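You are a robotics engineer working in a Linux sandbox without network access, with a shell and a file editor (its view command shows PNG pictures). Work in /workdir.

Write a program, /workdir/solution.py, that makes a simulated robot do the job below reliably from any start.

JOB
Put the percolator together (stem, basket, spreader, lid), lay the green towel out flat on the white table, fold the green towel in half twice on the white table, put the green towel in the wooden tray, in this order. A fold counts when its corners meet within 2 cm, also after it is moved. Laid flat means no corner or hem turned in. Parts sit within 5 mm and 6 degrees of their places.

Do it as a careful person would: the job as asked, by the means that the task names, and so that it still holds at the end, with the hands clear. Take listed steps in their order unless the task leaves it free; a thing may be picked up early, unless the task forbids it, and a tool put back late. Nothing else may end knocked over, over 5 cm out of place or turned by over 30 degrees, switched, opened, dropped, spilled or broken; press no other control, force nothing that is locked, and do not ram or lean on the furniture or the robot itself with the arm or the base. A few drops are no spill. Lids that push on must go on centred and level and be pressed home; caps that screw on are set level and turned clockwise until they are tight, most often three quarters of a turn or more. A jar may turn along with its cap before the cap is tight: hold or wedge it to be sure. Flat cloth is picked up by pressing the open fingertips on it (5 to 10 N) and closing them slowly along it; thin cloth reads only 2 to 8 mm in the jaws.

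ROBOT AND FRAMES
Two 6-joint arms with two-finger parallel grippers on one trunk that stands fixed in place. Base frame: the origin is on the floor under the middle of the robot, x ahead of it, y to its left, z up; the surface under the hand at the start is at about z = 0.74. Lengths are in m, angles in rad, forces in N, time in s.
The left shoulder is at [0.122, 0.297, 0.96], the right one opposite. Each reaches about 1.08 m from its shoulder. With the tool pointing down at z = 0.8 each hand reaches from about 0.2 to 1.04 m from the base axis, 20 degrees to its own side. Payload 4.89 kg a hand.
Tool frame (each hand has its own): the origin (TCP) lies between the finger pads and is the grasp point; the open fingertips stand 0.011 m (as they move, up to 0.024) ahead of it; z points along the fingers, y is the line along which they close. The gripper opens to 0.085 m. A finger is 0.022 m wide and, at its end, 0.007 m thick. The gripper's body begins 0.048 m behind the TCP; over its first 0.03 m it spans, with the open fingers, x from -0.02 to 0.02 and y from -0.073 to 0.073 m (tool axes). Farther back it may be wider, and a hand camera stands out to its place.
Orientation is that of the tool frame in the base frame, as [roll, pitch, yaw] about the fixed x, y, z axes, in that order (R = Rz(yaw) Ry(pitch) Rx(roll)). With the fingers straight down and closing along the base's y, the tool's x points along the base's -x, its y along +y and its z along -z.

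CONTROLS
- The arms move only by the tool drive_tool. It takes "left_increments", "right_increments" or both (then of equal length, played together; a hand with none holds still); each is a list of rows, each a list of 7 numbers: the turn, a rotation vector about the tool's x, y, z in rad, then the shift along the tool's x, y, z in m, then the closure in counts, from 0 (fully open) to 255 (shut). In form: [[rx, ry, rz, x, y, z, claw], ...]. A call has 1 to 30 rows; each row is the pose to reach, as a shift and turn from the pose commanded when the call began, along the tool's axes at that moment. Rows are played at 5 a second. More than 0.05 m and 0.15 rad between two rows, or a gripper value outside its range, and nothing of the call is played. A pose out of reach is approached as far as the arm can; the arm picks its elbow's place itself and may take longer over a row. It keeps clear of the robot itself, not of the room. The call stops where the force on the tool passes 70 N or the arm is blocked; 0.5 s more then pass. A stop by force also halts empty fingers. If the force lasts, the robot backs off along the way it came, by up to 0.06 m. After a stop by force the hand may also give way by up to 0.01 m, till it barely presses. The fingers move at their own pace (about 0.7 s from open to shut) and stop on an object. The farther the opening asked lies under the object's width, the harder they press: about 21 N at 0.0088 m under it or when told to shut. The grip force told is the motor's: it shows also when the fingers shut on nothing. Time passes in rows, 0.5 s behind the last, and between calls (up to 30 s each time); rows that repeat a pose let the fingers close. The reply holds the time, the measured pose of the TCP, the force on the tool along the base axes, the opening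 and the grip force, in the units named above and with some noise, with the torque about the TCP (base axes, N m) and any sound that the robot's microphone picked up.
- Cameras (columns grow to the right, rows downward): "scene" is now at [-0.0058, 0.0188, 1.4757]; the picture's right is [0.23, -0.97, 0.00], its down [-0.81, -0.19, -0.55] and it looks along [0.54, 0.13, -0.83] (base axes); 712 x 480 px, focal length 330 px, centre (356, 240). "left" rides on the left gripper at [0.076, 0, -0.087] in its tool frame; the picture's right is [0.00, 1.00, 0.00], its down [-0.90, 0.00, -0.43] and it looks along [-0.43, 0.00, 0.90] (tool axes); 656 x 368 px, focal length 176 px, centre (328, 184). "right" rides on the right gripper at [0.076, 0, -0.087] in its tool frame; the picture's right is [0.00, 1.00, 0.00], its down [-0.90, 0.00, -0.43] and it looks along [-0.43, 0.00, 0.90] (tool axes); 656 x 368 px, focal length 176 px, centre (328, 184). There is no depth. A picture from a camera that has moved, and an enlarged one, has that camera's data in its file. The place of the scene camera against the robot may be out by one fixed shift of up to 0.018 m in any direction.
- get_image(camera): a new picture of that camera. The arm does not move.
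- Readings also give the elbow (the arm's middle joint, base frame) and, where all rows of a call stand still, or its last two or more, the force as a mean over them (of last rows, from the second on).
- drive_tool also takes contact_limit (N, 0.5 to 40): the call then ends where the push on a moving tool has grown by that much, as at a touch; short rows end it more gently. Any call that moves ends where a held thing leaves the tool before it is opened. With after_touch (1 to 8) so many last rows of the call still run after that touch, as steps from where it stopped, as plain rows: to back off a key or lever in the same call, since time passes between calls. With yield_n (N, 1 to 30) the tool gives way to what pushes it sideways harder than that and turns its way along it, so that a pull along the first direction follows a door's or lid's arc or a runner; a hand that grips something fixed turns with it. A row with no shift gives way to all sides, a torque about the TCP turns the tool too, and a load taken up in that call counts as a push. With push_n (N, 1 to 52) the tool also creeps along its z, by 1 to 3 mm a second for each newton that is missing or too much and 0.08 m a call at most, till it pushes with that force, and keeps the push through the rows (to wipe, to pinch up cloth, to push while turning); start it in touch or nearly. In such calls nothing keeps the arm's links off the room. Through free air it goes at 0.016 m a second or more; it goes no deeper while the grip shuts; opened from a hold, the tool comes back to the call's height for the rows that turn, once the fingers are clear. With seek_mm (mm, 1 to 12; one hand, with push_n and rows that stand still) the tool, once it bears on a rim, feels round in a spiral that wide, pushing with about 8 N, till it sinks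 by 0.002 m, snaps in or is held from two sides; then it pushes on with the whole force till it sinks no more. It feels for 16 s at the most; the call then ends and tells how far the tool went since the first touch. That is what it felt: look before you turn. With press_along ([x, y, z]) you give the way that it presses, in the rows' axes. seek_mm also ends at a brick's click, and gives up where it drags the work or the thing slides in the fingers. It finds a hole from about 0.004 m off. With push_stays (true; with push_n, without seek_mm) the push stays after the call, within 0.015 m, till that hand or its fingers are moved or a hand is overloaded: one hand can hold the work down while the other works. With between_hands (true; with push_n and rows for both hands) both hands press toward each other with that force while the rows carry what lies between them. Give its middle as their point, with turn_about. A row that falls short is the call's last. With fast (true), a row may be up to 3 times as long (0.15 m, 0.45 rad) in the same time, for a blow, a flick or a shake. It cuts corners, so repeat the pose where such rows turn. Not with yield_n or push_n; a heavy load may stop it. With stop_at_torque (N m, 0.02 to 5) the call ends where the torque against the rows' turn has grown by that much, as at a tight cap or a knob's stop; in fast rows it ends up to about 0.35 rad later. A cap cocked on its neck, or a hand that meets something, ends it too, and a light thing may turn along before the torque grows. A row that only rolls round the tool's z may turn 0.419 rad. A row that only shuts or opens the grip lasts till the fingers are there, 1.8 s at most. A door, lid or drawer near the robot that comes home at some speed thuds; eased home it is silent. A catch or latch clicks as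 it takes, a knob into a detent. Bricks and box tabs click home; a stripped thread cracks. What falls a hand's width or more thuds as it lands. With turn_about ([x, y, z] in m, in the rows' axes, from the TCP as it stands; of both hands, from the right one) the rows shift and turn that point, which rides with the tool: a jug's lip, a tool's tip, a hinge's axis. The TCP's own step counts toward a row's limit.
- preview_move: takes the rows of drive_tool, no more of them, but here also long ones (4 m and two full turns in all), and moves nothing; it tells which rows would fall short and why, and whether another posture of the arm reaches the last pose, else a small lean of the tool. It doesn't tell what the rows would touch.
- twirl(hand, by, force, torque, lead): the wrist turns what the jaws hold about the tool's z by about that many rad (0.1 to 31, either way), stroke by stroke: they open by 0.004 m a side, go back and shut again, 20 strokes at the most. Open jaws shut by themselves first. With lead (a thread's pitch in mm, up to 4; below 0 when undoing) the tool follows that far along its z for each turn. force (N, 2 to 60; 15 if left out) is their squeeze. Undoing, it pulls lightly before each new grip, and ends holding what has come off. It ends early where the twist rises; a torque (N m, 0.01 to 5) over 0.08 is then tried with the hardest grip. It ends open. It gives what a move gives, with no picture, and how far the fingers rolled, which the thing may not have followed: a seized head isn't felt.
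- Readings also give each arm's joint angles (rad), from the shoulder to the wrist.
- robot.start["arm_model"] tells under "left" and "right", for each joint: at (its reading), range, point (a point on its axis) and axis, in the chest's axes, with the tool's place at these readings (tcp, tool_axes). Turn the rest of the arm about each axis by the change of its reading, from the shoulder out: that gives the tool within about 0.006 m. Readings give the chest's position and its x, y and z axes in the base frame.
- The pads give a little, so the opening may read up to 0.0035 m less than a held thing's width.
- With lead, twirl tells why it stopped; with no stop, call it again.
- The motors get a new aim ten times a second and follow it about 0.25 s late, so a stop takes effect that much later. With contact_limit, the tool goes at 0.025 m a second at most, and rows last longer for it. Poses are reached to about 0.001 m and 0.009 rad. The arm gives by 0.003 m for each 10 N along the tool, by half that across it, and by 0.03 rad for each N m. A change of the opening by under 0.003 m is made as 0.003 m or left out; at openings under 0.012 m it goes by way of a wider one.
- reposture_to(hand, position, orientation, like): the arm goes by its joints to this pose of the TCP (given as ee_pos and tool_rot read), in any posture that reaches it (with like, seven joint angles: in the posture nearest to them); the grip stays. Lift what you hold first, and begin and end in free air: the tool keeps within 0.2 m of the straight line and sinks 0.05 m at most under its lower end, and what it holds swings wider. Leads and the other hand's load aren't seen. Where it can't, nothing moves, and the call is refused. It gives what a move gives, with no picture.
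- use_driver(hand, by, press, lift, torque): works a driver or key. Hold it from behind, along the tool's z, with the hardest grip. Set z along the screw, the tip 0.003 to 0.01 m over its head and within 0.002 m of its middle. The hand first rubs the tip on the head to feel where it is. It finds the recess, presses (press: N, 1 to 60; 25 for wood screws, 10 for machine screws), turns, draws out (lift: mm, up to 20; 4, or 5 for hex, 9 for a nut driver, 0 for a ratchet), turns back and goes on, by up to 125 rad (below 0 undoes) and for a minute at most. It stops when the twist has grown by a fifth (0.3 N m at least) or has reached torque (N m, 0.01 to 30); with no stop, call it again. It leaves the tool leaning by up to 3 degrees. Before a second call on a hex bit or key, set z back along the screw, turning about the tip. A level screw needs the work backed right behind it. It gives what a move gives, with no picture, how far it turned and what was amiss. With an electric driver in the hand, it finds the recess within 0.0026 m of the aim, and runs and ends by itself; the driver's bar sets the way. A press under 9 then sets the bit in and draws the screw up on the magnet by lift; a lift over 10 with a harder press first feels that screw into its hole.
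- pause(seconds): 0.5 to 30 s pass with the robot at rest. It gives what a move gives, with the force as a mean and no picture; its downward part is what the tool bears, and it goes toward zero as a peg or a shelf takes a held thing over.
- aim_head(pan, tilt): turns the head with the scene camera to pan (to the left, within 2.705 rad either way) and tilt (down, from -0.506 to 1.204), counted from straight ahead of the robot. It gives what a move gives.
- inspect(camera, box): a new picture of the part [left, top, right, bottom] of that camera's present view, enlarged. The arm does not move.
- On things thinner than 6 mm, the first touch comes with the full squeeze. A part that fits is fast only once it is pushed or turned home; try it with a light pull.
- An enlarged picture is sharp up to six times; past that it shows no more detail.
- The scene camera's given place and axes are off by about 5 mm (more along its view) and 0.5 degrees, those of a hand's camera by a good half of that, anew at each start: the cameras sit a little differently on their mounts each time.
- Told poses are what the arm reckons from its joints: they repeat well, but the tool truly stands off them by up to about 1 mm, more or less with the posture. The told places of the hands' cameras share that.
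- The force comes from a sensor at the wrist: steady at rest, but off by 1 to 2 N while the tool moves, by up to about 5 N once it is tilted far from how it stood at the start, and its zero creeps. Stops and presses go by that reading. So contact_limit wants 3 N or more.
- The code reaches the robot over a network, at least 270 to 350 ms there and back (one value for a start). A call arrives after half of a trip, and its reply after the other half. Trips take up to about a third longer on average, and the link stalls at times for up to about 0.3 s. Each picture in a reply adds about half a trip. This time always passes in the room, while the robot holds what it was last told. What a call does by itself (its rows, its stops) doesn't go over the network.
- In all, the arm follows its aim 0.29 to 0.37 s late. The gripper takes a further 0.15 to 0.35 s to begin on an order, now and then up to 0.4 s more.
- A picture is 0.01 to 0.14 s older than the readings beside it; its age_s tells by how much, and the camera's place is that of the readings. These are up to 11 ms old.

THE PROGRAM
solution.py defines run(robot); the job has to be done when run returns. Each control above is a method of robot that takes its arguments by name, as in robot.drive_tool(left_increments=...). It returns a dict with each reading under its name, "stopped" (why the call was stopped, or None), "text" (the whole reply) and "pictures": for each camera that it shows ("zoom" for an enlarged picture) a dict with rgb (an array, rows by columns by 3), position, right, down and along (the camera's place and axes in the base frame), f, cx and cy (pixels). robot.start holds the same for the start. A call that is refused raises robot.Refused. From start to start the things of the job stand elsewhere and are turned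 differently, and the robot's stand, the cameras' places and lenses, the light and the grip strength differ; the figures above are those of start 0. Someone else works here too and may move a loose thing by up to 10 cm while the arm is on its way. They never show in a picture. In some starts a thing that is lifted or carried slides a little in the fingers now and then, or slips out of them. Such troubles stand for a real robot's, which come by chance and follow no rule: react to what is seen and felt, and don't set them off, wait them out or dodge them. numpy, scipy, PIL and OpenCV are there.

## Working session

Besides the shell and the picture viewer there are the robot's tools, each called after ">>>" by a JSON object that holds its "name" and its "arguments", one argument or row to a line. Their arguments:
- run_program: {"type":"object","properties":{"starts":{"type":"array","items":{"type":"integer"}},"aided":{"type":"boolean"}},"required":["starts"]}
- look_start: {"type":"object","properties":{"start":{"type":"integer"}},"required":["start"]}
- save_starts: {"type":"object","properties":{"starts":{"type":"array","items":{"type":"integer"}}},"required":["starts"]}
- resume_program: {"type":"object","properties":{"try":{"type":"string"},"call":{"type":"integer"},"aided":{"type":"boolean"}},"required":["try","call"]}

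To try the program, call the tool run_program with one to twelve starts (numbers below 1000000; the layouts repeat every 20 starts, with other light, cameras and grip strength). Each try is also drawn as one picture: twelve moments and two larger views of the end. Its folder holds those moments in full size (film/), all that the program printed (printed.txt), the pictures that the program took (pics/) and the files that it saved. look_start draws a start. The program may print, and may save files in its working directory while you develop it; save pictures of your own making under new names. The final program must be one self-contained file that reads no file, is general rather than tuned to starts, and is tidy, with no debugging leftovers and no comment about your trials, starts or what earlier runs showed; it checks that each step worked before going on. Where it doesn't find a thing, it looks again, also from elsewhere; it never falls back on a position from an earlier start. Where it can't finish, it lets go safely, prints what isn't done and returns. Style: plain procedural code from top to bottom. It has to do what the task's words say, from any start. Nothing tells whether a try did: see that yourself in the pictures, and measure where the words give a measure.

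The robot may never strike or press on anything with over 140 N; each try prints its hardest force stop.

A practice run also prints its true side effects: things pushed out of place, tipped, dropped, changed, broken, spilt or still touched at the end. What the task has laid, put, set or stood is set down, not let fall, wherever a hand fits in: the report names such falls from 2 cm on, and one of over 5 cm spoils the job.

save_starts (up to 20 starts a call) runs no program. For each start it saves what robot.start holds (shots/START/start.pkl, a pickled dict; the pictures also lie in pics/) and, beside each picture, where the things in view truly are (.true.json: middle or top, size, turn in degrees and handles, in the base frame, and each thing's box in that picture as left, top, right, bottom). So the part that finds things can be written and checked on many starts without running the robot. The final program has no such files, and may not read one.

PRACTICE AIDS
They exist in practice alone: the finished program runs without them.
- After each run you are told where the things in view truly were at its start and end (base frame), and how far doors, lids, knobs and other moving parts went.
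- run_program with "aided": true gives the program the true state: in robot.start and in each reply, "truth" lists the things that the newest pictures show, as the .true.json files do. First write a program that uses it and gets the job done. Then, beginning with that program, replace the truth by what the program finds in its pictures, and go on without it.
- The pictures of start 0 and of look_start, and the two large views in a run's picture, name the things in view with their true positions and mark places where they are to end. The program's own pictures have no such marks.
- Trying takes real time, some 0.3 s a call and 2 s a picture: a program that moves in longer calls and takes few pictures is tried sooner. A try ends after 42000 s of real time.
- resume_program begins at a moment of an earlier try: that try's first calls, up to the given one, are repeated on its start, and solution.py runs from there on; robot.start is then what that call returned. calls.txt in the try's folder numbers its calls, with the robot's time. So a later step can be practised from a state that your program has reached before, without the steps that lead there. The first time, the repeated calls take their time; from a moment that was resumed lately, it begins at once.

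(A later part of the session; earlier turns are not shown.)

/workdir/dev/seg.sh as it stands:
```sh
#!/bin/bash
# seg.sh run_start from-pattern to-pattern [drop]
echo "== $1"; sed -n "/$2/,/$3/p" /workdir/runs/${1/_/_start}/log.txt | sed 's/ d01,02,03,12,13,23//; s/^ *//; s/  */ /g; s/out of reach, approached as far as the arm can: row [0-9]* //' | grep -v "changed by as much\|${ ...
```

```bash
cd /workdir; cat src/e_cloth_moves.py src/f_flatten.py
```

```text
# ---------------------------------------------------------------- handling cloth
# A hold tells how the cloth is carried: 'way' is the bearing along which it would be laid down, with the cloth
# trailing behind; 'hands' gives each hand's distance to the left of that line, and its yaw counted from it.

SHUT = fingertips(0)


def pointing(xy, height, yaw, lean):
    """The pose with the shut fingertips this high over a point."""
    q = pose(xy, TABLE + height, yaw, lean)
    return shifted(q, -SHUT * axes(q)[:, 2])


def reaching(hand, xy, height, yaw, most=1.3):
    """The pose with the shut fingertips this high over a point, leaning no more than the arm needs."""
    outward, best = unit(xy - np.array([0.06, 0.42 * SIDE[hand]])), (-9, None)
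    for lean in np.arange(0, most + 0.01, 0.13):
        q = pointing(xy, height, yaw, lean * outward * (1 if apart(xy, [0.06, 0.42 * SIDE[hand]]) > 0.45 else -1))
        best = max(best, (room(hand, q), q), key=lambda b: b[0])
        if best[0] >= 0.025:
            break
    return best[1]


def tip(hand):
    return here(hand)[:3] + SHUT * axes(here(hand))[:, 2]


def holding(hold, middle, height, way, most=1.3):
    """The hands' poses in a hold, as far as their wrists can roll."""
    poses = {}
    for h, (beside, yaw) in hold['hands'].items():
        xy = middle + beside * perp(heading(way))
        swing = arm_points(h, pose(xy, TABLE))[4]
        poses[h] = reaching(h, xy, height, np.clip(way + yaw, swing - 2.85, swing + 2.85) if abs(way + yaw - swing) < 3.7 else way + yaw, most)
    return poses


def present_hold(hands, way):
    middle = np.mean([tip(h)[:2] for h in hands], 0)
    return {'way': way, 'middle': middle, 'hands': {h: ((tip(h)[:2] - middle) @ perp(heading(way)), here(h)[3] - way) for h in hands}}


def reverse(hold):
    return dict(hold, way=hold['way'] + np.pi, hands={h: (-beside, yaw - np.pi) for h, (beside, yaw) in hold['hands'].items()})


def lay_profile(length, last):
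    """Distances still to go and heights, for laying down cloth that hangs this long: it brushes the table, and is then paid out."""
    rest = (length - 0.047 - last) / 0.88
    steps = [(rest + 0.14, length + 0.02), (rest + 0.12, length), (rest + 0.06, length - 0.017), (rest, length - 0.047)]
    return steps + [(rest * t, last + 0.88 * rest * t) for t in (0.67, 0.33, 0)]


def plan_lay(holds, length, width, wish, last):
    """The best of these holds, with the way and the end point for laying cloth on the bare table, and the poses that do it.
    wish gives a further cost for the laid cloth's middle and way."""
    profile, options = lay_profile(length, last), []
    widest = max(width, *(2 * abs(beside) for beside, _ in holds[0]['hands'].values()))
    ends = np.mgrid[0.3:0.95:0.025, -0.5:0.6:0.02].reshape(2, -1).T
    along, across = [t.reshape(-1, 1) for t in np.mgrid[0:1:9j, -0.5:0.5:7j]]
    for way in np.arange(24) * np.pi / 12:
        u = heading(way)
        clear = clear_of_things(ends[:, None] + across * width * perp(u) + (0.035 - along * (length + 0.035)) * u).min(1)
        swept = ends[:, None] + across * widest * perp(u) - along * profile[0][0] * u
        off = np.minimum(np.linalg.norm(swept - S['pot'][:2], axis=2) - 0.1, inset(S['table'], swept) - 0.01).min(1)
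        cost = 30 * np.maximum(0, 0.025 - clear) + 30 * np.maximum(0, -off) + 2 * np.maximum(0, -clear_of_things(swept).min(1)) + wish(ends - length / 2 * u, way)
        for hold in holds:
            turn = wrap(way - hold['way'])
            options += [(cost[k] + 0.03 * abs(turn), hold, hold['way'] + turn, ends[k]) for k in np.argsort(cost)[:60:4]]
    best = (np.inf,)
    for cost, hold, way, end in sorted(options, key=lambda o: o[0]):
        if cost >= best[0]:
            break
        start, keys = end - profile[0][0] * heading(way), []
        steps = [(end - s * heading(way), height, way, 1.3 if s else 0.53) for s, height in profile]
        steps[:0] = [(hold['middle'] + t * (start - hold['middle']), profile[0][1], hold['way'] + t * (way - hold['way'])) for t in (0.2, 0.4, 0.6, 0.8)]
        for step in steps[::-1]:
            keys.insert(0, holding(hold, *step))
            cost += 30 * max(0, 0.02 - margin(keys[0])) + (0.02 if keys[1:] else 0.5) * max(np.hypot(*q[4:]) for q in keys[0].values())
            if cost >= best[0]:
                break
        else:
            best = (cost, keys, end, way)
    return best


def routes_to(goals):
    """Ways for empty hands to reach their poses, the plainest first: together, one after the other, or after backing away from each other."""
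    high, rest = [{h: at_height(q, max(q[2], 1.0)) for h, q in poses.items()} for poses in (goals, {h: here(h) for h in goals})]
    yield from ([goals], [rest, high, goals])
    aside, orders = {h: parking(h) for h in goals}, (HANDS, HANDS[::-1])
    for steps in ([high, high], [aside, high, high], [aside, aside, high, high]):
        yield from ([rest] + [{h: step[h]} for h, step in zip(2 * order, steps) if h in goals] + [goals] for order in orders)
    for k, d in enumerate(np.random.default_rng(0).uniform([-0.35, -0.25, 0], [0.1, 0.25, 0.12], (400, 2, 3))):
        order = [h for h in orders[k % 2] if h in goals]
        yield [{h: shifted(here(h), back)} for h, back in zip(order, d[:1 + (k > 150)])] + [{h: aside[h]} for h in order] + [high, goals]


def bring(goals, width=0.085):
    """Takes empty hands to their poses by a way that keeps them clear. True if they arrived."""
    low = {h: at_height(here(h), TABLE + 0.12) for h in goals if here(h)[2] < TABLE + 0.12}
    if low and margin(low) > -0.008:
        move(low)
    most, best = -0.008, None
    for k, legs in enumerate(routes_to(goals)):
        now, least, keys = {h: here(h) for h in goals}, 0.015, []
        for leg in legs:
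            for t in np.arange(1, 9 if leg is not goals else 8) / 8:
                least = min(least, margin({**now, **{h: now[h] + t * (q - now[h]) for h, q in leg.items()}})) if least > most else least
            keys.append(now := {**now, **leg})
        if least > most:
            most, best = least, keys
        if most >= (0.015 if k < 7 else 0.002):
            break
    return bool(best) and follow(best, width=width)


def pinch(hand, q, width, force, floor=TABLE, toward=(0.0, 0.0)):
    """Presses the open fingertips on the cloth and closes them slowly along it; the finger on the side toward stays where it is."""
    if move({hand: [at_height(q, floor + 0.07), at_height(q, floor + fingertips(width) + 0.005)]}, width=width, step=0.025):
        move({hand: here(hand)}, hold=4, push_n=min(force, 8))
        for _ in range(4):
            if play({hand: [(shifted(here(hand), (width - w) / 2 * np.array(toward)), w) for w in (*np.arange(width, 0.019, -0.0065), 0.016)]}, push_n=force):
                break
            width = opening(hand)
        for _ in range(2):
            if move({hand: shifted(here(hand), 0.3 * opening(hand) * np.array(toward))}, width=0.0, push_n=force):
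                break
    dbg_pinched([hand])


def has_cloth(*hands):
    return all(0.0012 < opening(h) < 0.025 for h in hands)


def open_out(ways, width):
    """Lets go just over the table, each hand giving way so that its pleat opens toward that side."""
    play({h: [(jaws_over(pointing(tip(h)[:2] + 0.3 * w * way, 0.002 + 0.008 * np.hypot(*here(h)[4:]), here(h)[3], here(h)[4:]), w, UP), w) for w in np.linspace(0, width, 6)]
          for h, way in ways.items()})
    move({h: shifted(here(h), 0.08 * UP) for h in ways})


def jaws_over(q, width, kept=1.0):
    """For a leaning hand, the pose with the jaws this wide that keeps the lower fingertip, along the kept axes, where it is with them shut."""
    _, y, z = axes(q).T
    return shifted(q, kept * (width / 2 * y * np.sign(y[2]) + (SHUT - fingertips(width)) * z))


def slip_off(hand):
    """If a leaning hand is shut, opens it low down, and draws its lower finger out from under the cloth."""
    if S['width'][hand] < 0.012:
        if tip(hand)[2] > TABLE + 0.04:
            move({hand: shifted(here(hand), (TABLE + 0.02 + 0.02 * (clear_of_things(tip(hand)[:2]) < 0.04) - tip(hand)[2]) * UP)}, step=0.02)
        play({hand: [(jaws_over(here(hand), w), w) for w in (0, 0.015, 0.03, 0.03)]})
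        move({hand: [shifted(here(hand), [*(-s * unit(here(hand)[4:])), z]) for s, z in ((0.035, 0.012), (0.05, 0.08))]}, step=0.015)


def follow(keys, **options):
    return move({h: [key[h] for key in keys] for h in keys[0]}, **options)


def lay(holds, length, width, wish, last):
    """Lifts the held cloth till it hangs, carries it to a free place and lays it down. Gives the way it was laid, or None."""
    cost, keys, end, way = plan_lay(holds, length, width, wish, last)
    dbg('  lay', cost, 'end', end, 'way', way, 'margin', min(margin(key) for key in keys))
    if min(margin(key) for key in keys) > 0 and follow(keys[:5], step=0.035, turn=0.1, hold=4) and has_cloth(*keys[0]):
        dbg_scene('hanging')
        if follow(keys[5:], step=0.025, turn=0.1, hold=1) and has_cloth(*keys[0]):
            dbg_scene('laid')
            return way
    return None


def put_down(hands=HANDS):
    """Lowers whatever these hands hold onto the table and lets go."""
    hands = [h for h in hands if S['width'][h] < 0.012]
    if hands:
        low = {h: reaching(h, tip(h)[:2], 0.02 + 0.03 * (clear_of_things(tip(h)[:2]) < 0.04), here(h)[3]) for h in hands}
        move(next((key for key in ({h: q + t * (here(h) - q) for h, q in low.items()} for t in np.arange(0, 1, 0.1)) if margin(key) > 0), {h: here(h) for h in hands}), step=0.03)
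        move({h: here(h) for h in hands}, width=0.05, hold=2)
        move({h: shifted(here(h), 0.1 * UP) for h in hands})


def stretch(hold):
    """Draws the two hands apart till the cloth between them is taut. Gives the hold as it then is."""
    def spread(span):
        return dict(hold, hands={h: (math.copysign(span / 2, beside), yaw) for h, (beside, yaw) in hold['hands'].items()})
    span = apart(tip('left')[:2], tip('right')[:2])
    spots = [(S['middle'] + [dx, 0], hold['way'] + turn) for turn in np.radians(np.arange(-90, 91, 15)) for dx in (0, -0.05, 0.05)]

    def cost(middle, way):
        steps = [(span, hold['middle'] + t * (middle - hold['middle']), hold['way'] + t * (way - hold['way'])) for t in (0.5, 1)] + [(0.53, middle, way)]
        return abs(way - hold['way']) + apart(middle, S['middle']) + 100 * sum(max(0, 0.025 - margin(holding(spread(d), m, 0.2, w, 0.4))) for d, m, w in steps)
    middle, way = min(spots, key=lambda spot: cost(*spot))
    keys = [holding(hold, hold['middle'] + t * (middle - hold['middle']), height, hold['way'] + t * (way - hold['way']), 0.4) for t, height in ((0, 0.1), (0.5, 0.2), (1, 0.2))]
    if min(margin(key) for key in keys) < -0.005 or not follow(keys, step=0.03, turn=0.1, hold=2):
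        return hold, 0.0
    dbg_scene('slack')
    move(holding(spread(0.55), middle, 0.2, way, 0.4), step=0.005, contact_limit=3)
    span = apart(tip('left')[:2], tip('right')[:2])
    dbg('  taut', span, S['last']['left_force'], S['last']['right_force'], '%.4f %.4f' % (opening('left'), opening('right')))
    dbg_scene('taut')
    return dict(spread(span - 0.012), middle=middle, way=way), span


def placed(point, stop):
    """Where a point, given in a rectangle's own axes, lies with the rectangle at [x, y, turn]."""
    return stop[:2] + np.asarray(point) @ np.array([heading(stop[2]), perp(heading(stop[2]))])


def lying(size, stop):
    """A rectangle at [x, y, turn], with its corners counter-clockwise from the near right one."""
    return {'at': stop[:2], 'turn': stop[2], 'size': size, 'corners': placed(CORNERS * size / 2, stop)}


def between(stops):
    """A way through these stops, [x, y, turn] each, in short steps."""
    steps = [np.linspace(a, b, math.ceil(max(apart(a[:2], b[:2]) / 0.06, abs(a[2] - b[2]) / 0.16, 0.1)) + 1)[1:] for a, b in zip(stops, stops[1:])]
    return np.concatenate([stops[:1], *steps])


def push_along(keys, width):
    """Presses the fingertips lightly on the cloth and takes it along through these poses. True if they got there."""
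    if min(margin(key) for key in keys) < 0 or not bring({h: at_height(q, TABLE + 0.08) for h, q in keys[0].items()}, width):
        return False
    move({h: shifted(q, 0.005 * UP) for h, q in keys[0].items()}, step=0.02)
    arrived = move({h: here(h) for h in keys[0]}, hold=4, push_n=4)
    arrived = arrived and follow([{h: at_height(q, here(h)[2]) for h, q in key.items()} for key in keys[1:]], step=0.015, turn=0.08, hold=1, push_n=4)
    move({h: shifted(here(h), 0.06 * UP) for h in keys[0]})
    return arrived


def slide(box, stops, keep_in, lead=0.0):
    """Slides flat cloth through these stops under the fingertips of both hands, which stand about this far ahead of its middle. True if it got there."""
    path, options = between(np.array([[*box['at'], box['turn']], *stops])), []
    ahead = lead * heading(bearing(path[-1] - path[0]) - box['turn']) * [1, 0]
    for middle in np.mgrid[-0.12:0.13:0.03, -0.09:0.1:0.03].reshape(2, -1).T:
        for half in (r * heading(a) for r in (0.08, 0.1, 0.13, 0.16) for a in np.arange(16) * np.pi / 8):
            if np.all(np.abs(middle) + np.abs(half) < box['size'] / 2 - keep_in):
                options += [(1.5 * apart(middle, ahead) - np.linalg.norm(half) + 0.01 * abs(yaw), middle, half, yaw) for yaw in (0, -QUARTER)]
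    best, level = (np.inf,), (path[:, 2].min() + path[:, 2].max()) / 2
    for cost, middle, half, yaw in sorted(options, key=lambda o: o[0]):
        keys = [{h: pose(placed(middle + SIDE[h] * half, stop), TABLE + SHUT + 0.001, stop[2] - level + SIDE[h] * yaw) for h in HANDS} for stop in path]
        for key in keys[-1:] + keys[::3] + keys[1::3] + keys[2::3]:
            if cost < best[0]:
                cost += 30 * max(0, 0.015 - margin(key), *(0.03 - inset(S['table'], q[:2]) for q in key.values())) + 5 * max(0, 0.08 + key['right'][1] - key['left'][1])
        best = min(best, (cost, keys), key=lambda b: b[0])
    cost, keys = best
    dbg('  slide', cost, path[0], *stops, 'hands', *[keys[0][h][:4] for h in HANDS])
    return push_along(keys, 0.0)


def shift(box, at, turn, keep_in):
    """Slides flat cloth to a place and turn, turning it where it has room. Gives its rectangle, or None."""
    rim = np.concatenate([rectangle(box['size'])[0][::12, :2], box['size'] / 2 * CORNERS])

    def cost(spot):
        swept = np.array([placed(rim, stop) for stop in between(np.array([[*box['at'], box['turn']], [*spot, box['turn']], [*spot, turn], [*at, turn]]))])
        return apart(spot, box['at']) + apart(spot, at) + 30 * np.maximum(0, 0.012 - clear_of_things(swept)).max(1).sum()
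    spot = min((S['middle'] * [0, 1] + d for d in np.mgrid[0.5:0.79:0.02, -0.06:0.061:0.01].reshape(2, -1).T), key=cost)
    turns = np.linspace(box['turn'], turn, 2 + (abs(turn - box['turn']) > 1.9))
    for step in turns[1:]:
        if not slide(box, [[*spot, box['turn']], [*spot, step]] + [[*at, turn]] * int(step == turns[-1]), keep_in):
            return None
        box = dict(box, at=spot, turn=step)
    return dict(box, at=np.array(at))


def other(hand):
    return HANDS[hand == 'left']


def still_there(hand, cloth, xy):
    """Whether the cloth under the hand still lies as it did in the map."""
    now = dye_map([picture(hand, np.append(xy, TABLE), 0.1)])
    patch = xy + np.mgrid[-0.06:0.06:41j, -0.06:0.06:41j].T
    seen = (dye_at(now, patch, 'known') > 0.99) & (dye_at(cloth, patch, 'known') > 0.99)
    new = dye_at(now, patch)[seen]
    alike = max((new * old).sum() / (0.5 * (new * new + old * old).sum() + 1e-6) for old in (dye_at(cloth, patch + d)[seen] for d in 0.003 * np.mgrid[-1:2, -1:2].reshape(2, -1).T))
    dbg('  still there', alike, seen.mean())
    return alike > 0.75


def take_hold(hand, q, cloth=None):
    """Pinches at this pose; with a map, only if the cloth still lies so. True if the hand then holds cloth."""
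    if not bring({hand: at_height(q, TABLE + 0.11)}) or cloth and not still_there(hand, cloth, q[:2]):
        return False
    for width, force in ((0.045, 7), (0.06, 10)):
        pinch(hand, q, width, force)
        move({hand: shifted(here(hand), 0.012 * UP)})
        if has_cloth(hand):
            return True
        set_jaws(hand, width)
    return False


# ---------------------------------------------------------------- laying the towel flat

INSET_ALONG, INSET_ACROSS = 0.032, 0.011  # where a corner is pinched: along one hem, and in from it
DRAG = 0.15  # how far the towel is drawn toward the robot before the first fold


def room_at_hem(sheet, hand):
    """The least room for taking the towel's near edge, beginning with this hand, and for laying it down at the far one."""
    first, there, back = hem_taking(sheet, hand)
    corners, u = sheet['corners'], heading(sheet['turn'])
    ends = [{h: (edge_pose(SIDE[h], corners[i] - s * u, 0.02, u, lean), 0) for h, i in zip(HANDS, ends)} for ends, s, lean in (((3, 0), DRAG - 0.02, -0.1), ((2, 1), DRAG, 0.25))]
    return min(room(hand, first) + 0.01, room_for([there[0], there[3], there[-1], back[0], back[3], back[-1], *ends]), room_round(corners))


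def room_round(corners):
    return clear_of_things(np.linspace(corners, np.roll(corners, 1, 0), 8)).min() - 0.01


def best_place(size, hand):
    """How the towel should lie to leave the most room at its near edge."""
    stops = np.mgrid[0.47:0.58:0.015, -0.09:0.05:0.015, 0:1].reshape(3, -1).T + [size[0] / 2, S['middle'][1], 0]
    return max((lying(size, stop) for stop in stops), key=lambda sheet: room_at_hem(sheet, hand))


def find_work_place():
    """Notes the middle of the bare lane between the board and the tray, and the spot where the flat towel is handled best."""
    edges = [S[k]['at'][1] - side * np.abs(heading(S[k]['turn'])[::-1]) @ S[k]['size'] / 2 for k, side in (('board', 1), ('tray', -1))]
    S['middle'] = np.array([max(0.55, S['table']['at'][0] - 0.15), np.mean(edges)])
    S['spot'] = best_place(FLAT, 'left')['at']


def look_at_towel(near, height=0.002):
    """The dye map from both hands' cameras, side by side over the towel, which is first looked for near this point."""
    z, radius = 1.1, 0.22
    for _ in range(4):
        spots = {h: np.array([near[0], S['middle'][1] + SIDE[h] * 0.12]) for h in HANDS}
        bring({h: camera_over(h, spots[h], z, SIDE[h] * QUARTER) for h in HANDS})
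        cloth = dye_map([picture(h, np.append(spots[h] + [0, SIDE[h] * 0.04], TABLE), radius) for h in HANDS], TABLE + height)
        if len(cloth['points']) < 1500:
            near, z, radius = S['middle'], 1.2, 0.5
        elif z > 1.1 or abs(cloth['points'][:, 0].mean() - near[0]) > 0.1:
            near, z, radius = cloth['points'].mean(0), 1.1, 0.22
        else:
            return cloth
    raise Unfinished('the towel was not found on the table')


def corner_pinches(hand, cloth, corner, free=room_beside):
    """The poses for pinching a corner along either hem, each with its worth: less where the arm is cramped or other cloth lies by that hem."""
    pinches = []
    for along, across in (corner['hems'], corner['hems'][::-1]):
        xy = corner['at'] + INSET_ALONG * along + INSET_ACROSS * across
        outside = -np.sign(perp(along) @ across) * perp(along)
        crowded = dye_at(cloth, corner['at'] + np.mgrid[0.02:0.075:12j, 0.008:0.024:5j].T @ [along, outside]).mean()
        for yaw in wrap(bearing(along) + QUARTER * np.array([-1, 1])):
            q = max((pointing(xy, 0.005, yaw, lean * heading(yaw)) for lean in (0, -0.14, 0.14, -0.28, 0.28)), key=lambda p: min(0.025, free(hand, p)))
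            cramped = 10 * max(0, 0.02 - free(hand, q)) + 10 * np.clip(0.035 - clear_of_things(xy), 0, 0.03) + 0.02 * abs(yaw - SIDE[hand] * 0.5)
            if free(hand, q) > 0.003:
                pinches.append({'worth': corner['score'] - min(crowded, 0.15) - cramped - 0.2 * np.hypot(*q[4:]), 'hand': hand, 'pose': q, 'point': bearing(-along - across)})
    return pinches


def trail_out(hand, way):
    """Lets the towel hang from one hand, and draws it out on the table for the other one."""
    base = np.array([0.06, -0.42 * SIDE[hand]])

    def wish(middles, way):
        far = [np.linalg.norm(middles + s * heading(way) - base, axis=1) for s in (-0.25, 0.0)]
        return 10 * np.maximum(0, np.maximum(*far) - 0.82) + 10 * np.maximum(0, 0.36 - far[0]) + 0.3 * (1 - SIDE[hand] * math.sin(way)) + 3 * max(0, -SIDE[hand] * math.sin(way))
    return lay([present_hold([hand], way)], 0.5, 0.2, wish, 0.015)


def in_the_middle(middles, way):
    far = np.hypot(middles[:, 0] - 0.06 * math.cos(way) - 0.06, np.abs(middles[:, 1] - 0.06 * math.sin(way)) + 0.42)
    return 0.5 * np.linalg.norm(middles - S['middle'], axis=1) + 5 * np.maximum(0, far - 0.8) + 0.1 * abs(math.sin(way)) + 0.1 * math.cos(way) + 0.1


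def onto_the_spot(middles, way):
    return 3 * np.linalg.norm(middles + [0.02, 0] - S['spot'], axis=1) + 3 * abs(wrap(way))


def hang_out(outward):
    """With a corner in each hand, draws the towel taut and lays it down: onto its spot if a short hem runs between the hands. outward gives
    each hand's yaw counted from its corner's point. Gives the way that it was laid, or None, and whether it was by such a hem."""
    line = unit(tip('left')[:2] - tip('right')[:2])
    hold = present_hold(HANDS, bearing(line) - QUARTER)
    hold['hands'] = {h: (beside, yaw + np.clip(wrap(bearing(SIDE[h] * line) + outward[h] - here(h)[3]), -0.8, 0.8)) for h, (beside, yaw) in hold['hands'].items()}
    hold, span = stretch(hold)
    if not has_cloth(*HANDS) or span < 0.2:
        return None, False
    if span < 0.31:
        return lay([hold, reverse(hold)], LONG - 0.045, SHORT, onto_the_spot, 0.008), True
    return lay([hold, reverse(hold)], SHORT - 0.045, SHORT, in_the_middle, 0.05), False


def next_pinch(hand, way, spot):
    """Looks at the towel that the other hand has drawn out this way, alone or (with a spot to look at) together with this one.
    Gives the best pinch at a corner that it trails, or None."""
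    held, alone = tip(other(hand))[:2], spot is None
    spot = held - 0.36 * heading(way) if alone else spot
    bring({hand: camera_over(hand, spot, 1.12, SIDE[hand] * QUARTER, room_beside)})
    cloth = dye_map([picture(hand, np.append(spot, TABLE), 0.25)])
    if len(cloth['points']) < 500:
        return None
    end, corners = far_tip(cloth, held), find_corners(cloth)
    dbg_corners(cloth, corners + [end])
    if alone:
        corners = [c for c in corners + [end] if apart(c['at'], end['at']) < 0.025 and apart(end['at'], held) > 0.3]
    else:
        corners = [dict(c, score=c['score'] + 0.15 * (apart(c['at'], held) < 0.31)) for c in corners
                   if c['score'] > 0.62 and (held - c['at']) @ heading(way) > 0.07 and apart(c['at'], held) > 0.19]
    return max((p for c in corners for p in corner_pinches(hand, cloth, c)), key=lambda p: p['worth'], default=None)


def open_by_corners(cloth):
    """Takes the towel hand over hand till it is laid down by a short hem. Drawn out by any point, it trails a corner; laid down
    by these two, it trails that corner's neighbours."""
    corners = find_corners(cloth)[:4] + [far_tip(cloth, S['middle'] + 0.5 * heading(a)) for a in np.arange(4) * QUARTER]
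    dbg_corners(cloth, corners)
    best = max((p for h in HANDS for c in corners for p in corner_pinches(h, cloth, c, room)), default=None,
               key=lambda p: p['worth'] - 0.02 * SIDE[p['hand']])
    if not best:
        raise Unfinished('the towel lies out of reach')
    hand, spot = best['hand'], None
    outward = {hand: best['pose'][3] - best['point']}
    park(other(hand))
    way = trail_out(hand, best['point']) if take_hold(hand, best['pose']) else None
    for _ in range(4):
        hand = other(hand)
        best = way is not None and next_pinch(hand, way, spot)
        dbg('  next', best)
        if not (best and take_hold(hand, best['pose'])):
            return
        outward[hand] = best['pose'][3] - best['point']
        way, by_hem = hang_out(outward)
        if way is not None and by_hem:
            open_out({h: heading(way) for h in HANDS}, 0.045)
            return
        if way is not None:
            spot = 0.6 * tip(hand)[:2] + 0.4 * tip(other(hand))[:2] - 0.15 * heading(way)
            put_down([other(hand)])


def find_near_hem(cloth):
    """The towel as it would lie if it were all as flat as its near hem; None unless that hem lies open."""
    points = cloth['points']
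    at, _, right, fit = find_end(cloth, FLAT, points[points[:, 0] < points[:, 0].min() + 0.09].mean(0) - [0.03, 0], np.pi, 55)
    corners = at + np.outer(CORNERS[:, 0] > 0, LONG * perp(unit(right))) - np.outer(CORNERS[:, 1], SHORT / 2 * right)
    dbg('  near hem', fit, corners[0], corners[3])
    return {'at': corners.mean(0), 'turn': bearing(perp(right)), 'size': FLAT, 'corners': corners, 'cloth': cloth} if fit > 0.88 else None


def lay_again(way):
    """Lets the towel hang by the hem that the hands hold, and lays it down toward the robot (way -1) or, end for end, away from it (way 1)."""
    half, u = apart(tip('left'), tip('right')) / 2, np.array([1.0, 0.0])

    def laying(middle):
        end = middle + way * (LONG / 2 - 0.021) * u
        return [{h: easy_edge_pose(h, end + [-way * s, SIDE[h] * half], height, u, -way * np.interp(s, [0, 0.3], [0.3, 0])) for h in HANDS}
                for s, height in lay_profile(LONG - 0.021, 0.014)]

    def cost(middle):
        keys, corners = laying(middle), middle + CORNERS * [LONG / 2 - 0.06, SHORT / 2]
        off = {h: shifted(q, [0.02 * way]) for h, q in keys[-1].items()}
        return apart(middle, S['spot']) - 10 * min(0.018, room_round(corners), *(margin(key) for key in (keys[0], keys[3], off)))
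    middle = min(np.mgrid[0.56:0.71:0.02, -0.06:0.061:0.03].reshape(2, -1).T + [0, S['middle'][1]], key=cost)
    keys = laying(middle)
    dbg('  lay again', way, middle, min(margin(key) for key in keys))
    if follow(keys[:1], step=0.03, turn=0.1, hold=5) and follow(keys[1:], step=0.025, turn=0.1, hold=1) and has_cloth(*HANDS):
        let_slip(way * u)
        dbg_scene('again')
        slide({'at': middle, 'turn': 0, 'size': FLAT}, [[*S['spot'], 0]], 0.045, 0.12)


def smooth(sheet):
    """Strokes each corner outward, the worst first, so that a tip that curls up is unrolled and laid down."""
    corners = sheet['corners']
    for i in np.argsort(-np.maximum(sheet['flaws'][:, 0], 0.6), kind='stable'):
        out = unit(unit(corners[i] - corners[i - 1]) + unit(corners[i] - corners[i - 3]))
        stroke = [(-0.055, 0.025), (-0.05, 0.003), (0.02, 0.003), (0.02, 0.05)]
        if sheet['flaws'][i, 0] > 1:
            stroke[:0] = [(-0.07, 0.03), (-0.065, 0.004), (-0.032, 0.004), (0.0, 0.024), (0.0, 0.04), (-0.05, 0.04), (-0.045, 0.01), (0.015, 0.01), (0.015, 0.035), (-0.05, 0.035)]
        ways = [(h, [reaching(h, corners[i] + s * out, height, yaw, 0.53) for s, height in stroke]) for h in HANDS for yaw in (-QUARTER, QUARTER)]
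        hand, keys = max(ways, key=lambda t: min(0.025, *(room(t[0], q) for q in t[1])) + 0.005 * SIDE[t[0]] * out[1] - 0.001 * SIDE[t[0]] * t[1][0][3])
        keys = [shifted(q, np.abs(axes(q)[2]) @ [0.011, 0.007, 0] * UP) for q in keys]
        if min(room_beside(hand, q) for q in keys) < 0.02:
            park(other(hand))
        if min(room_beside(hand, q) for q in keys) > 0 and clear_of_things(corners[i] + 0.02 * out) > 0.015 and bring({hand: at_height(keys[0], TABLE + 0.08)}, 0.0):
            move({hand: keys}, step=0.012)
            dbg_snap(hand, 'smoothed')


def lay_flat():
    """Works on the towel till it lies flat on its spot with nothing turned in. Gives its rectangle."""
    near, laid, smoothed = S['middle'], 0, False
    for _ in range(20):
        cloth = look_at_towel(near)
        dbg('LOOK', _, '#%d' % S['n'], 'spread', cloth['spread'])
        near, sheet = S['spot'], cloth['spread'] > 0.55 and find_near_hem(cloth)
        if sheet and cloth['spread'] > 0.88:
            sheet = fit_sheet(cloth)
        flawed = sheet['flaws'] > 1 + 0.3 * (laid > 2) if sheet and 'flaws' in sheet else np.ones((4, 20), bool)
        if not sheet or laid > 4:
            open_by_corners(cloth)
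            laid, smoothed = 0, False
        elif room_at_hem(sheet, 'left') < min(0.005, room_at_hem(lying(FLAT, np.append(S['spot'], 0)), 'left') - 0.015):
            slide(sheet, [[*S['spot'], 0]], 0.045, 0.12)
        elif smoothed and not flawed.any():
            return sheet
        elif laid and not smoothed and not flawed[:, 5:16].any():
            smooth(sheet)
            smoothed = True
        elif take_hem(sheet, 'left'):
            lay_again(1 if smoothed or laid == 2 else -1)
            laid, smoothed = laid + 1, False
        put_down()
    raise Unfinished('the towel does not lie flat')
```

```bash
cd /workdir; W=170 dev/seg.sh 097_140 'FOLDED' 'LOOK 0' 'zzzz' | head -60; echo; W=170 dev/seg.sh 097_143 'FOLDED' 'LOOK 0' 'zzzz' | head -40; cat src/e_hems.py
```

```text
== 097_140
345 790/3105 FOLDED [[800,342,745],[806,341,744],[800,342,742],[800,340,741]] open 0.260 top 0.758 (6 3 4 6 6 2)
348 800/3114 tray 0.929 [ 0. -0.003] -0.035
348 800/3114 CARRY [0.4549 0.0898] -1.292 -1.292 0.030
355 812/3127 pack #93 [227. 227. 147. 147.] fill 0.956
355 812/3127 truth [[800,342,745],[806,341,744],[800,342,742],[800,340,741]] open 0.260 top 0.758 (6 3 4 6 6 2)
355 812/3127 CARRY [0.4549 0.0898] -1.292 -1.292 0.030
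362 828/3142 pack #97 [227. 227. 147. 146.] fill 0.957
362 828/3142 truth [[800,342,745],[806,341,744],[800,342,742],[800,340,741]] open 0.260 top 0.758 (6 3 4 6 6 2)
362 828/3142 CARRY [0.4549 0.0898] -1.292 -1.292 0.030
369 844/3158 pack #101 [227. 228. 148. 146.] fill 0.955
369 844/3158 truth [[800,342,745],[806,341,744],[800,342,742],[800,340,741]] open 0.260 top 0.758 (6 3 4 6 6 2)
369 844/3159 CARRY [0.4549 0.0898] -1.292 -1.292 0.030
376 861/3175 pack #105 [227. 227. 147. 147.] fill 0.957
376 861/3175 truth [[800,342,745],[806,341,744],[800,342,742],[800,340,741]] open 0.260 top 0.758 (6 3 4 6 6 2)
376 861/3175 CARRY [0.4549 0.0898] -1.292 -1.292 0.030
383 879/3192 pack #109 [227. 227. 147. 147.] fill 0.959
383 879/3192 truth [[800,342,745],[806,341,744],[800,342,742],[800,340,741]] open 0.260 top 0.758 (6 3 4 6 6 2)
386 891/3202 tray 0.928 [0.003 0. ] 0.000
392 901/3213 LOOK 0 #114 spread 0.235

== 097_143
319 751/3108 FOLDED [[807,350,752],[807,349,750],[804,348,742],[801,352,741]] open 0.260 top 0.758 (2 10 12 8 11 5)
322 761/3117 tray 0.947 [ 0.003 -0.003] 0.035
322 761/3117 CARRY [0.7931 0.1013] -2.007 -2.007 0.030
326 768/3125 pack #80 [228. 228. 147. 149.] fill 0.964
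326 768/3125 truth [[807,350,752],[807,349,750],[804,348,742],[801,352,741]] open 0.260 top 0.758 (2 10 12 8 11 5)
326 768/3125 CARRY [0.7931 0.1013] -2.007 -2.007 0.030
330 780/3136 pack #82 [228. 228. 148. 150.] fill 0.958
330 780/3136 truth [[807,350,752],[807,349,750],[804,348,742],[801,352,741]] open 0.260 top 0.758 (2 10 12 8 11 5)
330 780/3136 CARRY [0.7931 0.1013] -2.007 -2.007 0.030
334 791/3146 pack #84 [228. 227. 147. 150.] fill 0.962
334 791/3146 truth [[807,350,752],[807,349,750],[804,348,742],[801,352,741]] open 0.260 top 0.758 (2 10 12 8 11 5)
334 791/3146 CARRY [0.7931 0.1013] -2.007 -2.007 0.030
338 802/3157 pack #86 [228. 228. 148. 150.] fill 0.957
338 802/3157 truth [[807,350,752],[807,349,750],[804,348,742],[801,352,741]] open 0.260 top 0.758 (2 10 12 8 11 5)
338 802/3157 CARRY [0.7931 0.1013] -2.007 -2.007 0.030
342 814/3169 pack #88 [228. 228. 148. 150.] fill 0.960
342 814/3169 truth [[807,350,752],[807,349,750],[804,348,742],[801,352,741]] open 0.260 top 0.758 (2 10 12 8 11 5)
345 824/3178 tray 0.946 [0. 0.] 0.000
351 832/3188 LOOK 0 #93 spread 0.234


# ---------------------------------------------------------------- holding an edge by its faces
# A pinch holds a pleat, which seldom opens well when it is let go; an edge that lies flat between the pads does.
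# A step gives each hand's pose and opening.

def edge_pose(side, xy, height, inward, lean=0.8, roll=0.0):
    """The pose for holding an edge, with the fingers pointing across it and the camera on this side of them (1 for left)."""
    return pointing(xy, height, bearing(inward) - side * (QUARTER - roll), lean * inward)


def easy_edge_pose(hand, xy, height, inward, lean):
    """The pose for holding an edge with the lean nearest to this one that leaves the arm room."""
    poses = [edge_pose(SIDE[hand], xy, height, inward, t) for t in np.arange(-0.3, 1.0, 0.05)]
    return max(poses, key=lambda q: min(room(hand, q), 0.02) - 0.005 * abs(q[4:] @ inward - lean))


def tracing(hand, start, run, inward, held, grip):
    """The steps by which the other hand, holding an edge at this pose next to the point start, raises it, and this hand gets astride
    the edge, runs along it and shuts. grip tells how far along this hand goes in, and how far along, in and up the other one goes."""
    (entry, give, ahead, height), along, end = grip, unit(run), np.linalg.norm(run)
    raised = pointing(start + give * along + ahead * inward, height, held[3], held[4:] - max(0, held[4:] @ inward + 0.15) * inward)
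    low = pointing((held[:3] + SHUT * axes(held)[:, 2])[:2], 0.02, held[3], held[4:])
    return [{hand: (jaws_over(edge_pose(np.sign(perp(inward) @ run), start + min(s, end) * along + deep * inward, 0.009 + 0.005 * roll, inward, roll=roll), w), w),
             other(hand): (shifted(low + up * (raised - low), 0.03 * up * (1 - up) * UP), 0.0)}
            for s, deep, roll, w, up in ((entry, -0.04, 0.8, 0.085, 1), (entry, 0.026, 0.8, 0.085, 1), (entry + 0.035, 0.026, 0.5, 0.06, 1),
                                         (entry + 0.08, 0.023, 0.15, 0.04, 0.5), (entry + 0.12, 0.021, 0, 0.025, 0), (end, 0.021, 0, 0.02, 0), (end, 0.021, 0, 0.0, 0))]


def room_for(steps):
    return min(room(h, q) for step in steps for h, (q, _) in step.items())


def play_steps(steps):
    """Goes slowly through these steps. True if the hands arrived."""
    now, paths = {h: (here(h), S['width'][h]) for h in steps[0]}, {h: [] for h in steps[0]}
    for step in steps:
        n = math.ceil(max(max(apart(step[h][0][:3], q[:3]) / 0.018, apart(step[h][0][3:], q[3:]) / 0.11, abs(step[h][1] - w) / 0.008, 1) for h, (q, w) in now.items()))
        for h, (q, w) in now.items():
            paths[h] += [(q + t * (step[h][0] - q), w + t * (step[h][1] - w)) for t in np.arange(1, n + 1) / n]
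        now = step
    return play({h: path + path[-1:] for h, path in paths.items()})


def waiting(hand, steps):
    """Where a hand waits before it traces an edge."""
    return shifted(steps[0][hand][0], [0.01, 0.11 * SIDE[hand], 0.06])


def trace(hand, steps):
    """Plays the steps of tracing. True if both hands then hold the edge."""
    arrived = play_steps([{**steps[0], hand: ((here(hand) + steps[0][hand][0]) / 2, 0.085)}] + steps[:-1]) and play_steps(steps[-1:])
    dbg_pinched(HANDS)
    dbg_snap(hand, 'traced')
    return arrived and has_cloth(*HANDS)


def hem_taking(sheet, hand):
    """For the towel's near edge: this hand's pose for pinching its end of it, and the steps for tracing it to the other end and back."""
    corner, width = sheet['corners'][3 * (hand == 'left')], sheet['size'][1]
    inward = perp(unit(sheet['corners'][0] - sheet['corners'][3]))
    along = -SIDE[hand] * perp(inward)
    pinches = [pointing(corner + 0.034 * along + 0.012 * inward, 0.005, bearing(inward) + sign * (np.pi - less), (0, 0)) for less in (0, 0.1, 0.2) for sign in (-1, 1)]
    first = max(pinches, key=lambda q: min(room(hand, q), 0.03))
    there = tracing(other(hand), corner + 0.046 * along, (width - 0.081) * along, inward, shifted(first, 0.012 * along), (0.004, 0.004, 0.028, 0.08))
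    return first, there, tracing(hand, corner + (width - 0.035) * along, (0.066 - width) * along, inward, there[-1][other(hand)][0], (0.042, 0.015, 0.028, 0.055))


def take_hem(sheet, hand):
    """Gets both ends of the near edge flat between the pads, beginning with this hand. True if they are held."""
    first, there, back = hem_taking(sheet, hand)
    if not (bring({hand: shifted(first, 0.09 * UP), other(hand): waiting(other(hand), there)}) and take_hold(hand, first, sheet['cloth']) and trace(other(hand), there)):
        return False
    move({hand: at_height(here(hand), first[2] + 0.004)})
    open_out({hand: SIDE[hand] * perp(heading(sheet['turn']))}, 0.045)
    return move({hand: waiting(hand, back)}, width=0.085) and trace(hand, back)


def let_slip(way):
    """Opens both hands, and lets the edge slide out of them onto the table as they go on this way."""
    inward = -perp(unit(tip('left')[:2] - tip('right')[:2]))
    play_steps([{h: (easy_edge_pose(h, tip(h)[:2] + s * way, height, inward, here(h)[4:] @ inward), 0.025) for h in HANDS}
                for s, height in ((-0.008, 0.018), (-0.008, 0.018), (0.04, 0.022), (0.045, 0.09))])
```

```bash
cd /workdir; cat src/a_motion.py
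```

```text
"""Puts the percolator together, lays the green towel flat, folds it twice and puts it in the tray.

A hand's pose is [x, y, z, yaw, lean x, lean y]: at yaw 0 the jaws close along y and the camera stands
on the robot's side; the lean is the way and the angle that the fingertips swing from straight down.
"""
import math
import re

import cv2
import numpy as np
from scipy.optimize import least_squares
from scipy.signal import fftconvolve
from scipy.spatial.distance import cdist
from scipy.spatial.transform import Rotation as Rot

HANDS = ('left', 'right')
SIDE = {'left': 1, 'right': -1}
TABLE = 0.74
FLIP = np.diag([-1.0, 1.0, -1.0])
UP = np.array([0.0, 0.0, 1.0])
QUARTER = math.pi / 2
CORNERS = np.array([[-1, -1], [1, -1], [1, 1], [-1, 1]])

S = {}  # the robot, its last readings, the poses last asked for, and what has been found


class Unfinished(Exception):
    """A step could not be done."""


# ---------------------------------------------------------------- geometry

def unit(v):
    return np.asarray(v, float) / max(np.linalg.norm(v), 1e-9)


def wrap(a):
    return (a + np.pi) % (2 * np.pi) - np.pi


def heading(a):
    return np.array([math.cos(a), math.sin(a)])


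def bearing(v):
    return math.atan2(v[1], v[0])


def perp(v):
    return np.array([-v[1], v[0]])


def apart(a, b):
    return float(np.linalg.norm(np.asarray(a) - b))


def pose(xy, z, yaw=0.0, lean=(0.0, 0.0)):
    return np.array([xy[0], xy[1], z, yaw, lean[0], lean[1]], float)


def axes(q):
    return cv2.Rodrigues(np.array([q[5], -q[4], 0]))[0] @ cv2.Rodrigues(q[3] * UP)[0] @ FLIP


def pose_of(position, R, near_yaw):
    sideways = np.hypot(R[0, 2], R[1, 2])
    lean = R[:2, 2] * math.atan2(sideways, -R[2, 2]) / max(sideways, 1e-9)
    level = Rot.from_rotvec([-lean[1], lean[0], 0]).as_matrix() @ R @ FLIP
    return np.array([*position, near_yaw + wrap(bearing(level[:, 0]) - near_yaw), *lean])


def shifted(q, d):
    return q + np.pad(np.asarray(d, float), (0, 6 - len(d)))


def at_height(q, z):
    return shifted(q, [0, 0, z - q[2]])


def inset(box, xy):
    """How far points lie inside a rectangle; below zero outside it."""
    u = heading(box['turn'])
    d = np.asarray(xy) - box['at']
    return np.minimum(box['size'][0] / 2 - np.abs(d @ u), box['size'][1] / 2 - np.abs(d @ perp(u)))


# ---------------------------------------------------------------- the arms' bodies

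def arm_points(hand, q):
    """The arm's base, the forearm's end, the wrist's two bends, and the bearing of the arm's plane."""
    base = np.array([0.06, 0.42 * SIDE[hand], 0.96])
    z = axes(q)[:, 2]
    wrist = q[:3] - 0.242 * z
    d = wrist - base
    swing = bearing(d) + SIDE[hand] * math.asin(min(1, 0.1333 / np.hypot(d[0], d[1])))
    n = np.append(perp(heading(swing)), 0)
    bend = wrist - 0.0997 * unit(np.cross(z, n))
    return base, bend + SIDE[hand] * 0.1333 * n, bend, wrist, swing


def body(hand, q):
    """The arm at this pose as a set of balls: their centres and radii."""
    base, end, bend, wrist, swing = arm_points(hand, q)
    n, d, far = np.append(perp(heading(swing)), 0), unit(end - base), apart(end, base)
    along = (far ** 2 + 0.425 ** 2 - 0.392 ** 2) / (2 * far)
    up = np.cross(d, n)
    elbow = base + along * d + math.sqrt(max(0.425 ** 2 - along ** 2, 0)) * up * np.sign(up[2])
    inner, p, (x, y, z) = -SIDE[hand] * n, q[:3], axes(q).T
    links = [(base + 0.138 * inner, elbow + 0.138 * inner, 0.062), (elbow + 0.138 * inner, elbow, 0.062),
             (elbow, end, 0.045), (end - 0.02 * inner, bend, 0.045), (bend, wrist, 0.045),
             (wrist - 0.02 * z, p - 0.09 * z, 0.045), (p - 0.06 * z - 0.045 * y, p - 0.06 * z + 0.045 * y, 0.028),
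             (p - 0.04 * z, p + 0.01 * z, 0.016), (p - 0.11 * z, p - 0.09 * z + 0.08 * x, 0.02)]
    t = np.linspace(0, 1, 12)[:, None]
    return np.concatenate([a + t * (b - a) for a, b, _ in links]), np.repeat([r for _, _, r in links], len(t))


def room(hand, q):
    """The least of the arm's margins at this pose: to the walls, the table, the tray, the finished percolator, the chest, its own base and its joints' ends."""
    base, end, bend, wrist, swing = arm_points(hand, q)
    centres, radii = body(hand, q)
    u = heading(S['table']['turn'])
    along_edges = (centres[:, :2] - S['table']['at']) @ np.array([u, perp(u)]).T
    walls = (S['table']['size'] / 2 + 0.005 - along_edges - radii[:, None]).min()
    near = apart(wrist[:2], base[:2]) - np.interp(q[2], [0.8, 0.95], [0.275, 0.225])
    pot = off_pot(centres, radii, 0.07, 0.165) if S.get('assembled') else 1.0
    table = min(bend[2], wrist[2]) - TABLE - 0.08
    tray = (np.hypot(np.minimum(inset(S['tray'], centres[:, :2]), 0), np.maximum(centres[:, 2] - TRAY_RIM, 0)) - radii)[radii >= 0.02].min()
    chest = (np.hypot(np.maximum(centres[24:, 0] - 0.15, 0), np.maximum(np.abs(centres[24:, 1]) - 0.17, 0)) - radii[24:]).min()
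    roll = q[3] - swing + wrap(bearing((bend - wrist) @ axes(q)) - q[3] + swing)
    return min(walls, table, tray, pot, chest, near, 0.82 - apart(end, base), 0.2 * (3.05 - abs(roll)))


def off_pot(centres, radii, radius, height):
    beside, over = np.linalg.norm(centres[:, :2] - S['pot'][:2], axis=1) - radius, centres[:, 2] - S['pot'][2] - height
    return (np.hypot(np.maximum(over, 0), np.maximum(beside, 0)) - radii).min()


def margin(poses):
    """The least room of the hands given, and of their arms to each other."""
    (a, ra), (b, rb) = [body(h, poses.get(h, S['asked'][h])) for h in HANDS]
    between = (cdist(a, b) - ra[:, None] - rb).min() - 0.008
    return min(between, *(room(h, q) for h, q in poses.items()))


def room_beside(hand, q):
    return margin({hand: q})


def within_reach(hand, q, free=room):
    """The nearest pose at the same height that leaves the arm room."""
    for r in np.arange(0, 0.4, 0.015):
        q_best = max((shifted(q, r * heading(a)) for a in np.arange(8 if r else 1) * np.pi / 4), key=lambda p: free(hand, p))
        if free(hand, q_best) >= 0.02:
            break
    return q_best


# ---------------------------------------------------------------- moving

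def measured(hand):
    r = S['last']
    R = Rot.from_euler('xyz', r[hand + '_tool_rot']).as_matrix()
    return pose_of(r[hand + '_ee_pos'], R, -SIDE[hand] * r[hand + '_joint angles'][0])


def here(hand):
    return S['asked'][hand].copy()


def opening(hand):
    return S['last'][hand + '_gripper_width']


def fingertips(width):
    """How far the fingertips stand ahead of the TCP at this opening."""
    return math.sqrt(0.0572 ** 2 - (width / 2 - 0.005) ** 2) - 0.0327


def rows_for(q0, path):
    R0 = axes(q0)
    return [[*map(float, Rot.from_matrix(R0.T @ axes(q)).as_rotvec()), *map(float, R0.T @ (q[:3] - q0[:3])),
             float(np.clip(255 * (1 - width / 0.0853), 0, 255))] for q, width in path]


def play(paths, again=3, **options):
    """Plays a list of (pose, opening) for each hand given. True if they all arrived."""
    n = max(len(path) for path in paths.values())
    paths = {h: path + path[-1:] * (n - len(path)) for h, path in paths.items()}
    for i in range(0, n, 30):
        part = {h: path[i:i + 30] for h, path in paths.items()}
        S['last'] = S['robot'].drive_tool(**{h + '_increments': rows_for(here(h), part[h]) for h in part}, **options)
        arrived = not S['last']['stopped']
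        for h in part:
            q, S['width'][h] = part[h][-1][0].copy(), part[h][-1][1]
            m = measured(h)
            off, turned = apart(m[:3], q[:3]), np.abs(m[3:] - q[3:]).max()
            arrived = arrived and (off < 0.01 or 'push_n' in options) and turned < 0.06
            if S['last']['stopped'] or 'push_n' in options or off > 0.002:
                q[:3] = m[:3]
            if turned > 0.02:
                q[3:] = m[3:]
            S['asked'][h] = q
        if not arrived:
            dbg('  stopped:', (S['last']['stopped'] or 'short ' + ' '.join(l for l in S['last']['text'].split('\n') if not l.startswith(('left_', 'right_', 'clock', 'chest', 'head', 'left joints', 'right joints'))))[:150], off, turned)
            lost = re.search(r'row (\d+) \((left|right) hand\).* left the tool', S['last']['stopped'] or '')
            if lost and again and S.get('assembled') and has_cloth(lost[2]):  # cloth has only settled in the jaws
                return play({h: path[i + int(lost[1]) - 1:] for h, path in paths.items()}, again - 1, **options)
            return False
    return True


def move(goals, width=None, step=0.045, turn=0.13, hold=0, **options):
    """Moves each hand given through its pose or poses, all hands in step. True if they arrived."""
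    goals = {h: np.atleast_2d(g) for h, g in goals.items()}
    now, paths = {h: here(h) for h in goals}, {h: [] for h in goals}
    for k in range(max(len(g) for g in goals.values())):
        way = {h: g[min(k, len(g) - 1)] - now[h] for h, g in goals.items()}
        n = max(1, *(math.ceil(max(np.linalg.norm(d[:3]) / step, np.linalg.norm(d[3:]) / turn) - 1e-6) for d in way.values()))
        for h in goals:
            paths[h] += [(now[h] + way[h] * j / n, S['width'][h] if width is None else width) for j in range(1, n + 1)]
            now[h] = now[h] + way[h]
    return play({h: path + path[-1:] * hold for h, path in paths.items()}, **options)


def travel(hand, q, over, **options):
    """Goes to a pose by way of this height at least."""
    q0 = here(hand)
    return move({hand: [at_height(q0, max(q0[2], over)), at_height(q, max(q[2], over)), q]}, **options)


def set_jaws(hand, width):
    move({hand: here(hand)}, width=width, hold=1)


def parking(hand):
    return within_reach(hand, pose((0.42, 0.45 * SIDE[hand]), 1.05, -SIDE[hand] * QUARTER / 2))


def park(hand):
    travel(hand, parking(hand), 1.0, width=0.085)


def begin(robot):
    S.update(robot=robot, last=robot.start, lens={}, mount={h: np.zeros(6) for h in HANDS})
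    S['asked'] = {h: measured(h) for h in HANDS}
    S['width'] = {h: opening(h) for h in HANDS}
    for h in HANDS:
        pic, q = robot.start['pictures'][h], measured(h)
        R = axes(q)
        S['lens'][h] = dict(pic, position=R.T @ (pic['position'] - q[:3]), **{k: R.T @ pic[k] for k in ('right', 'down', 'along')})
```

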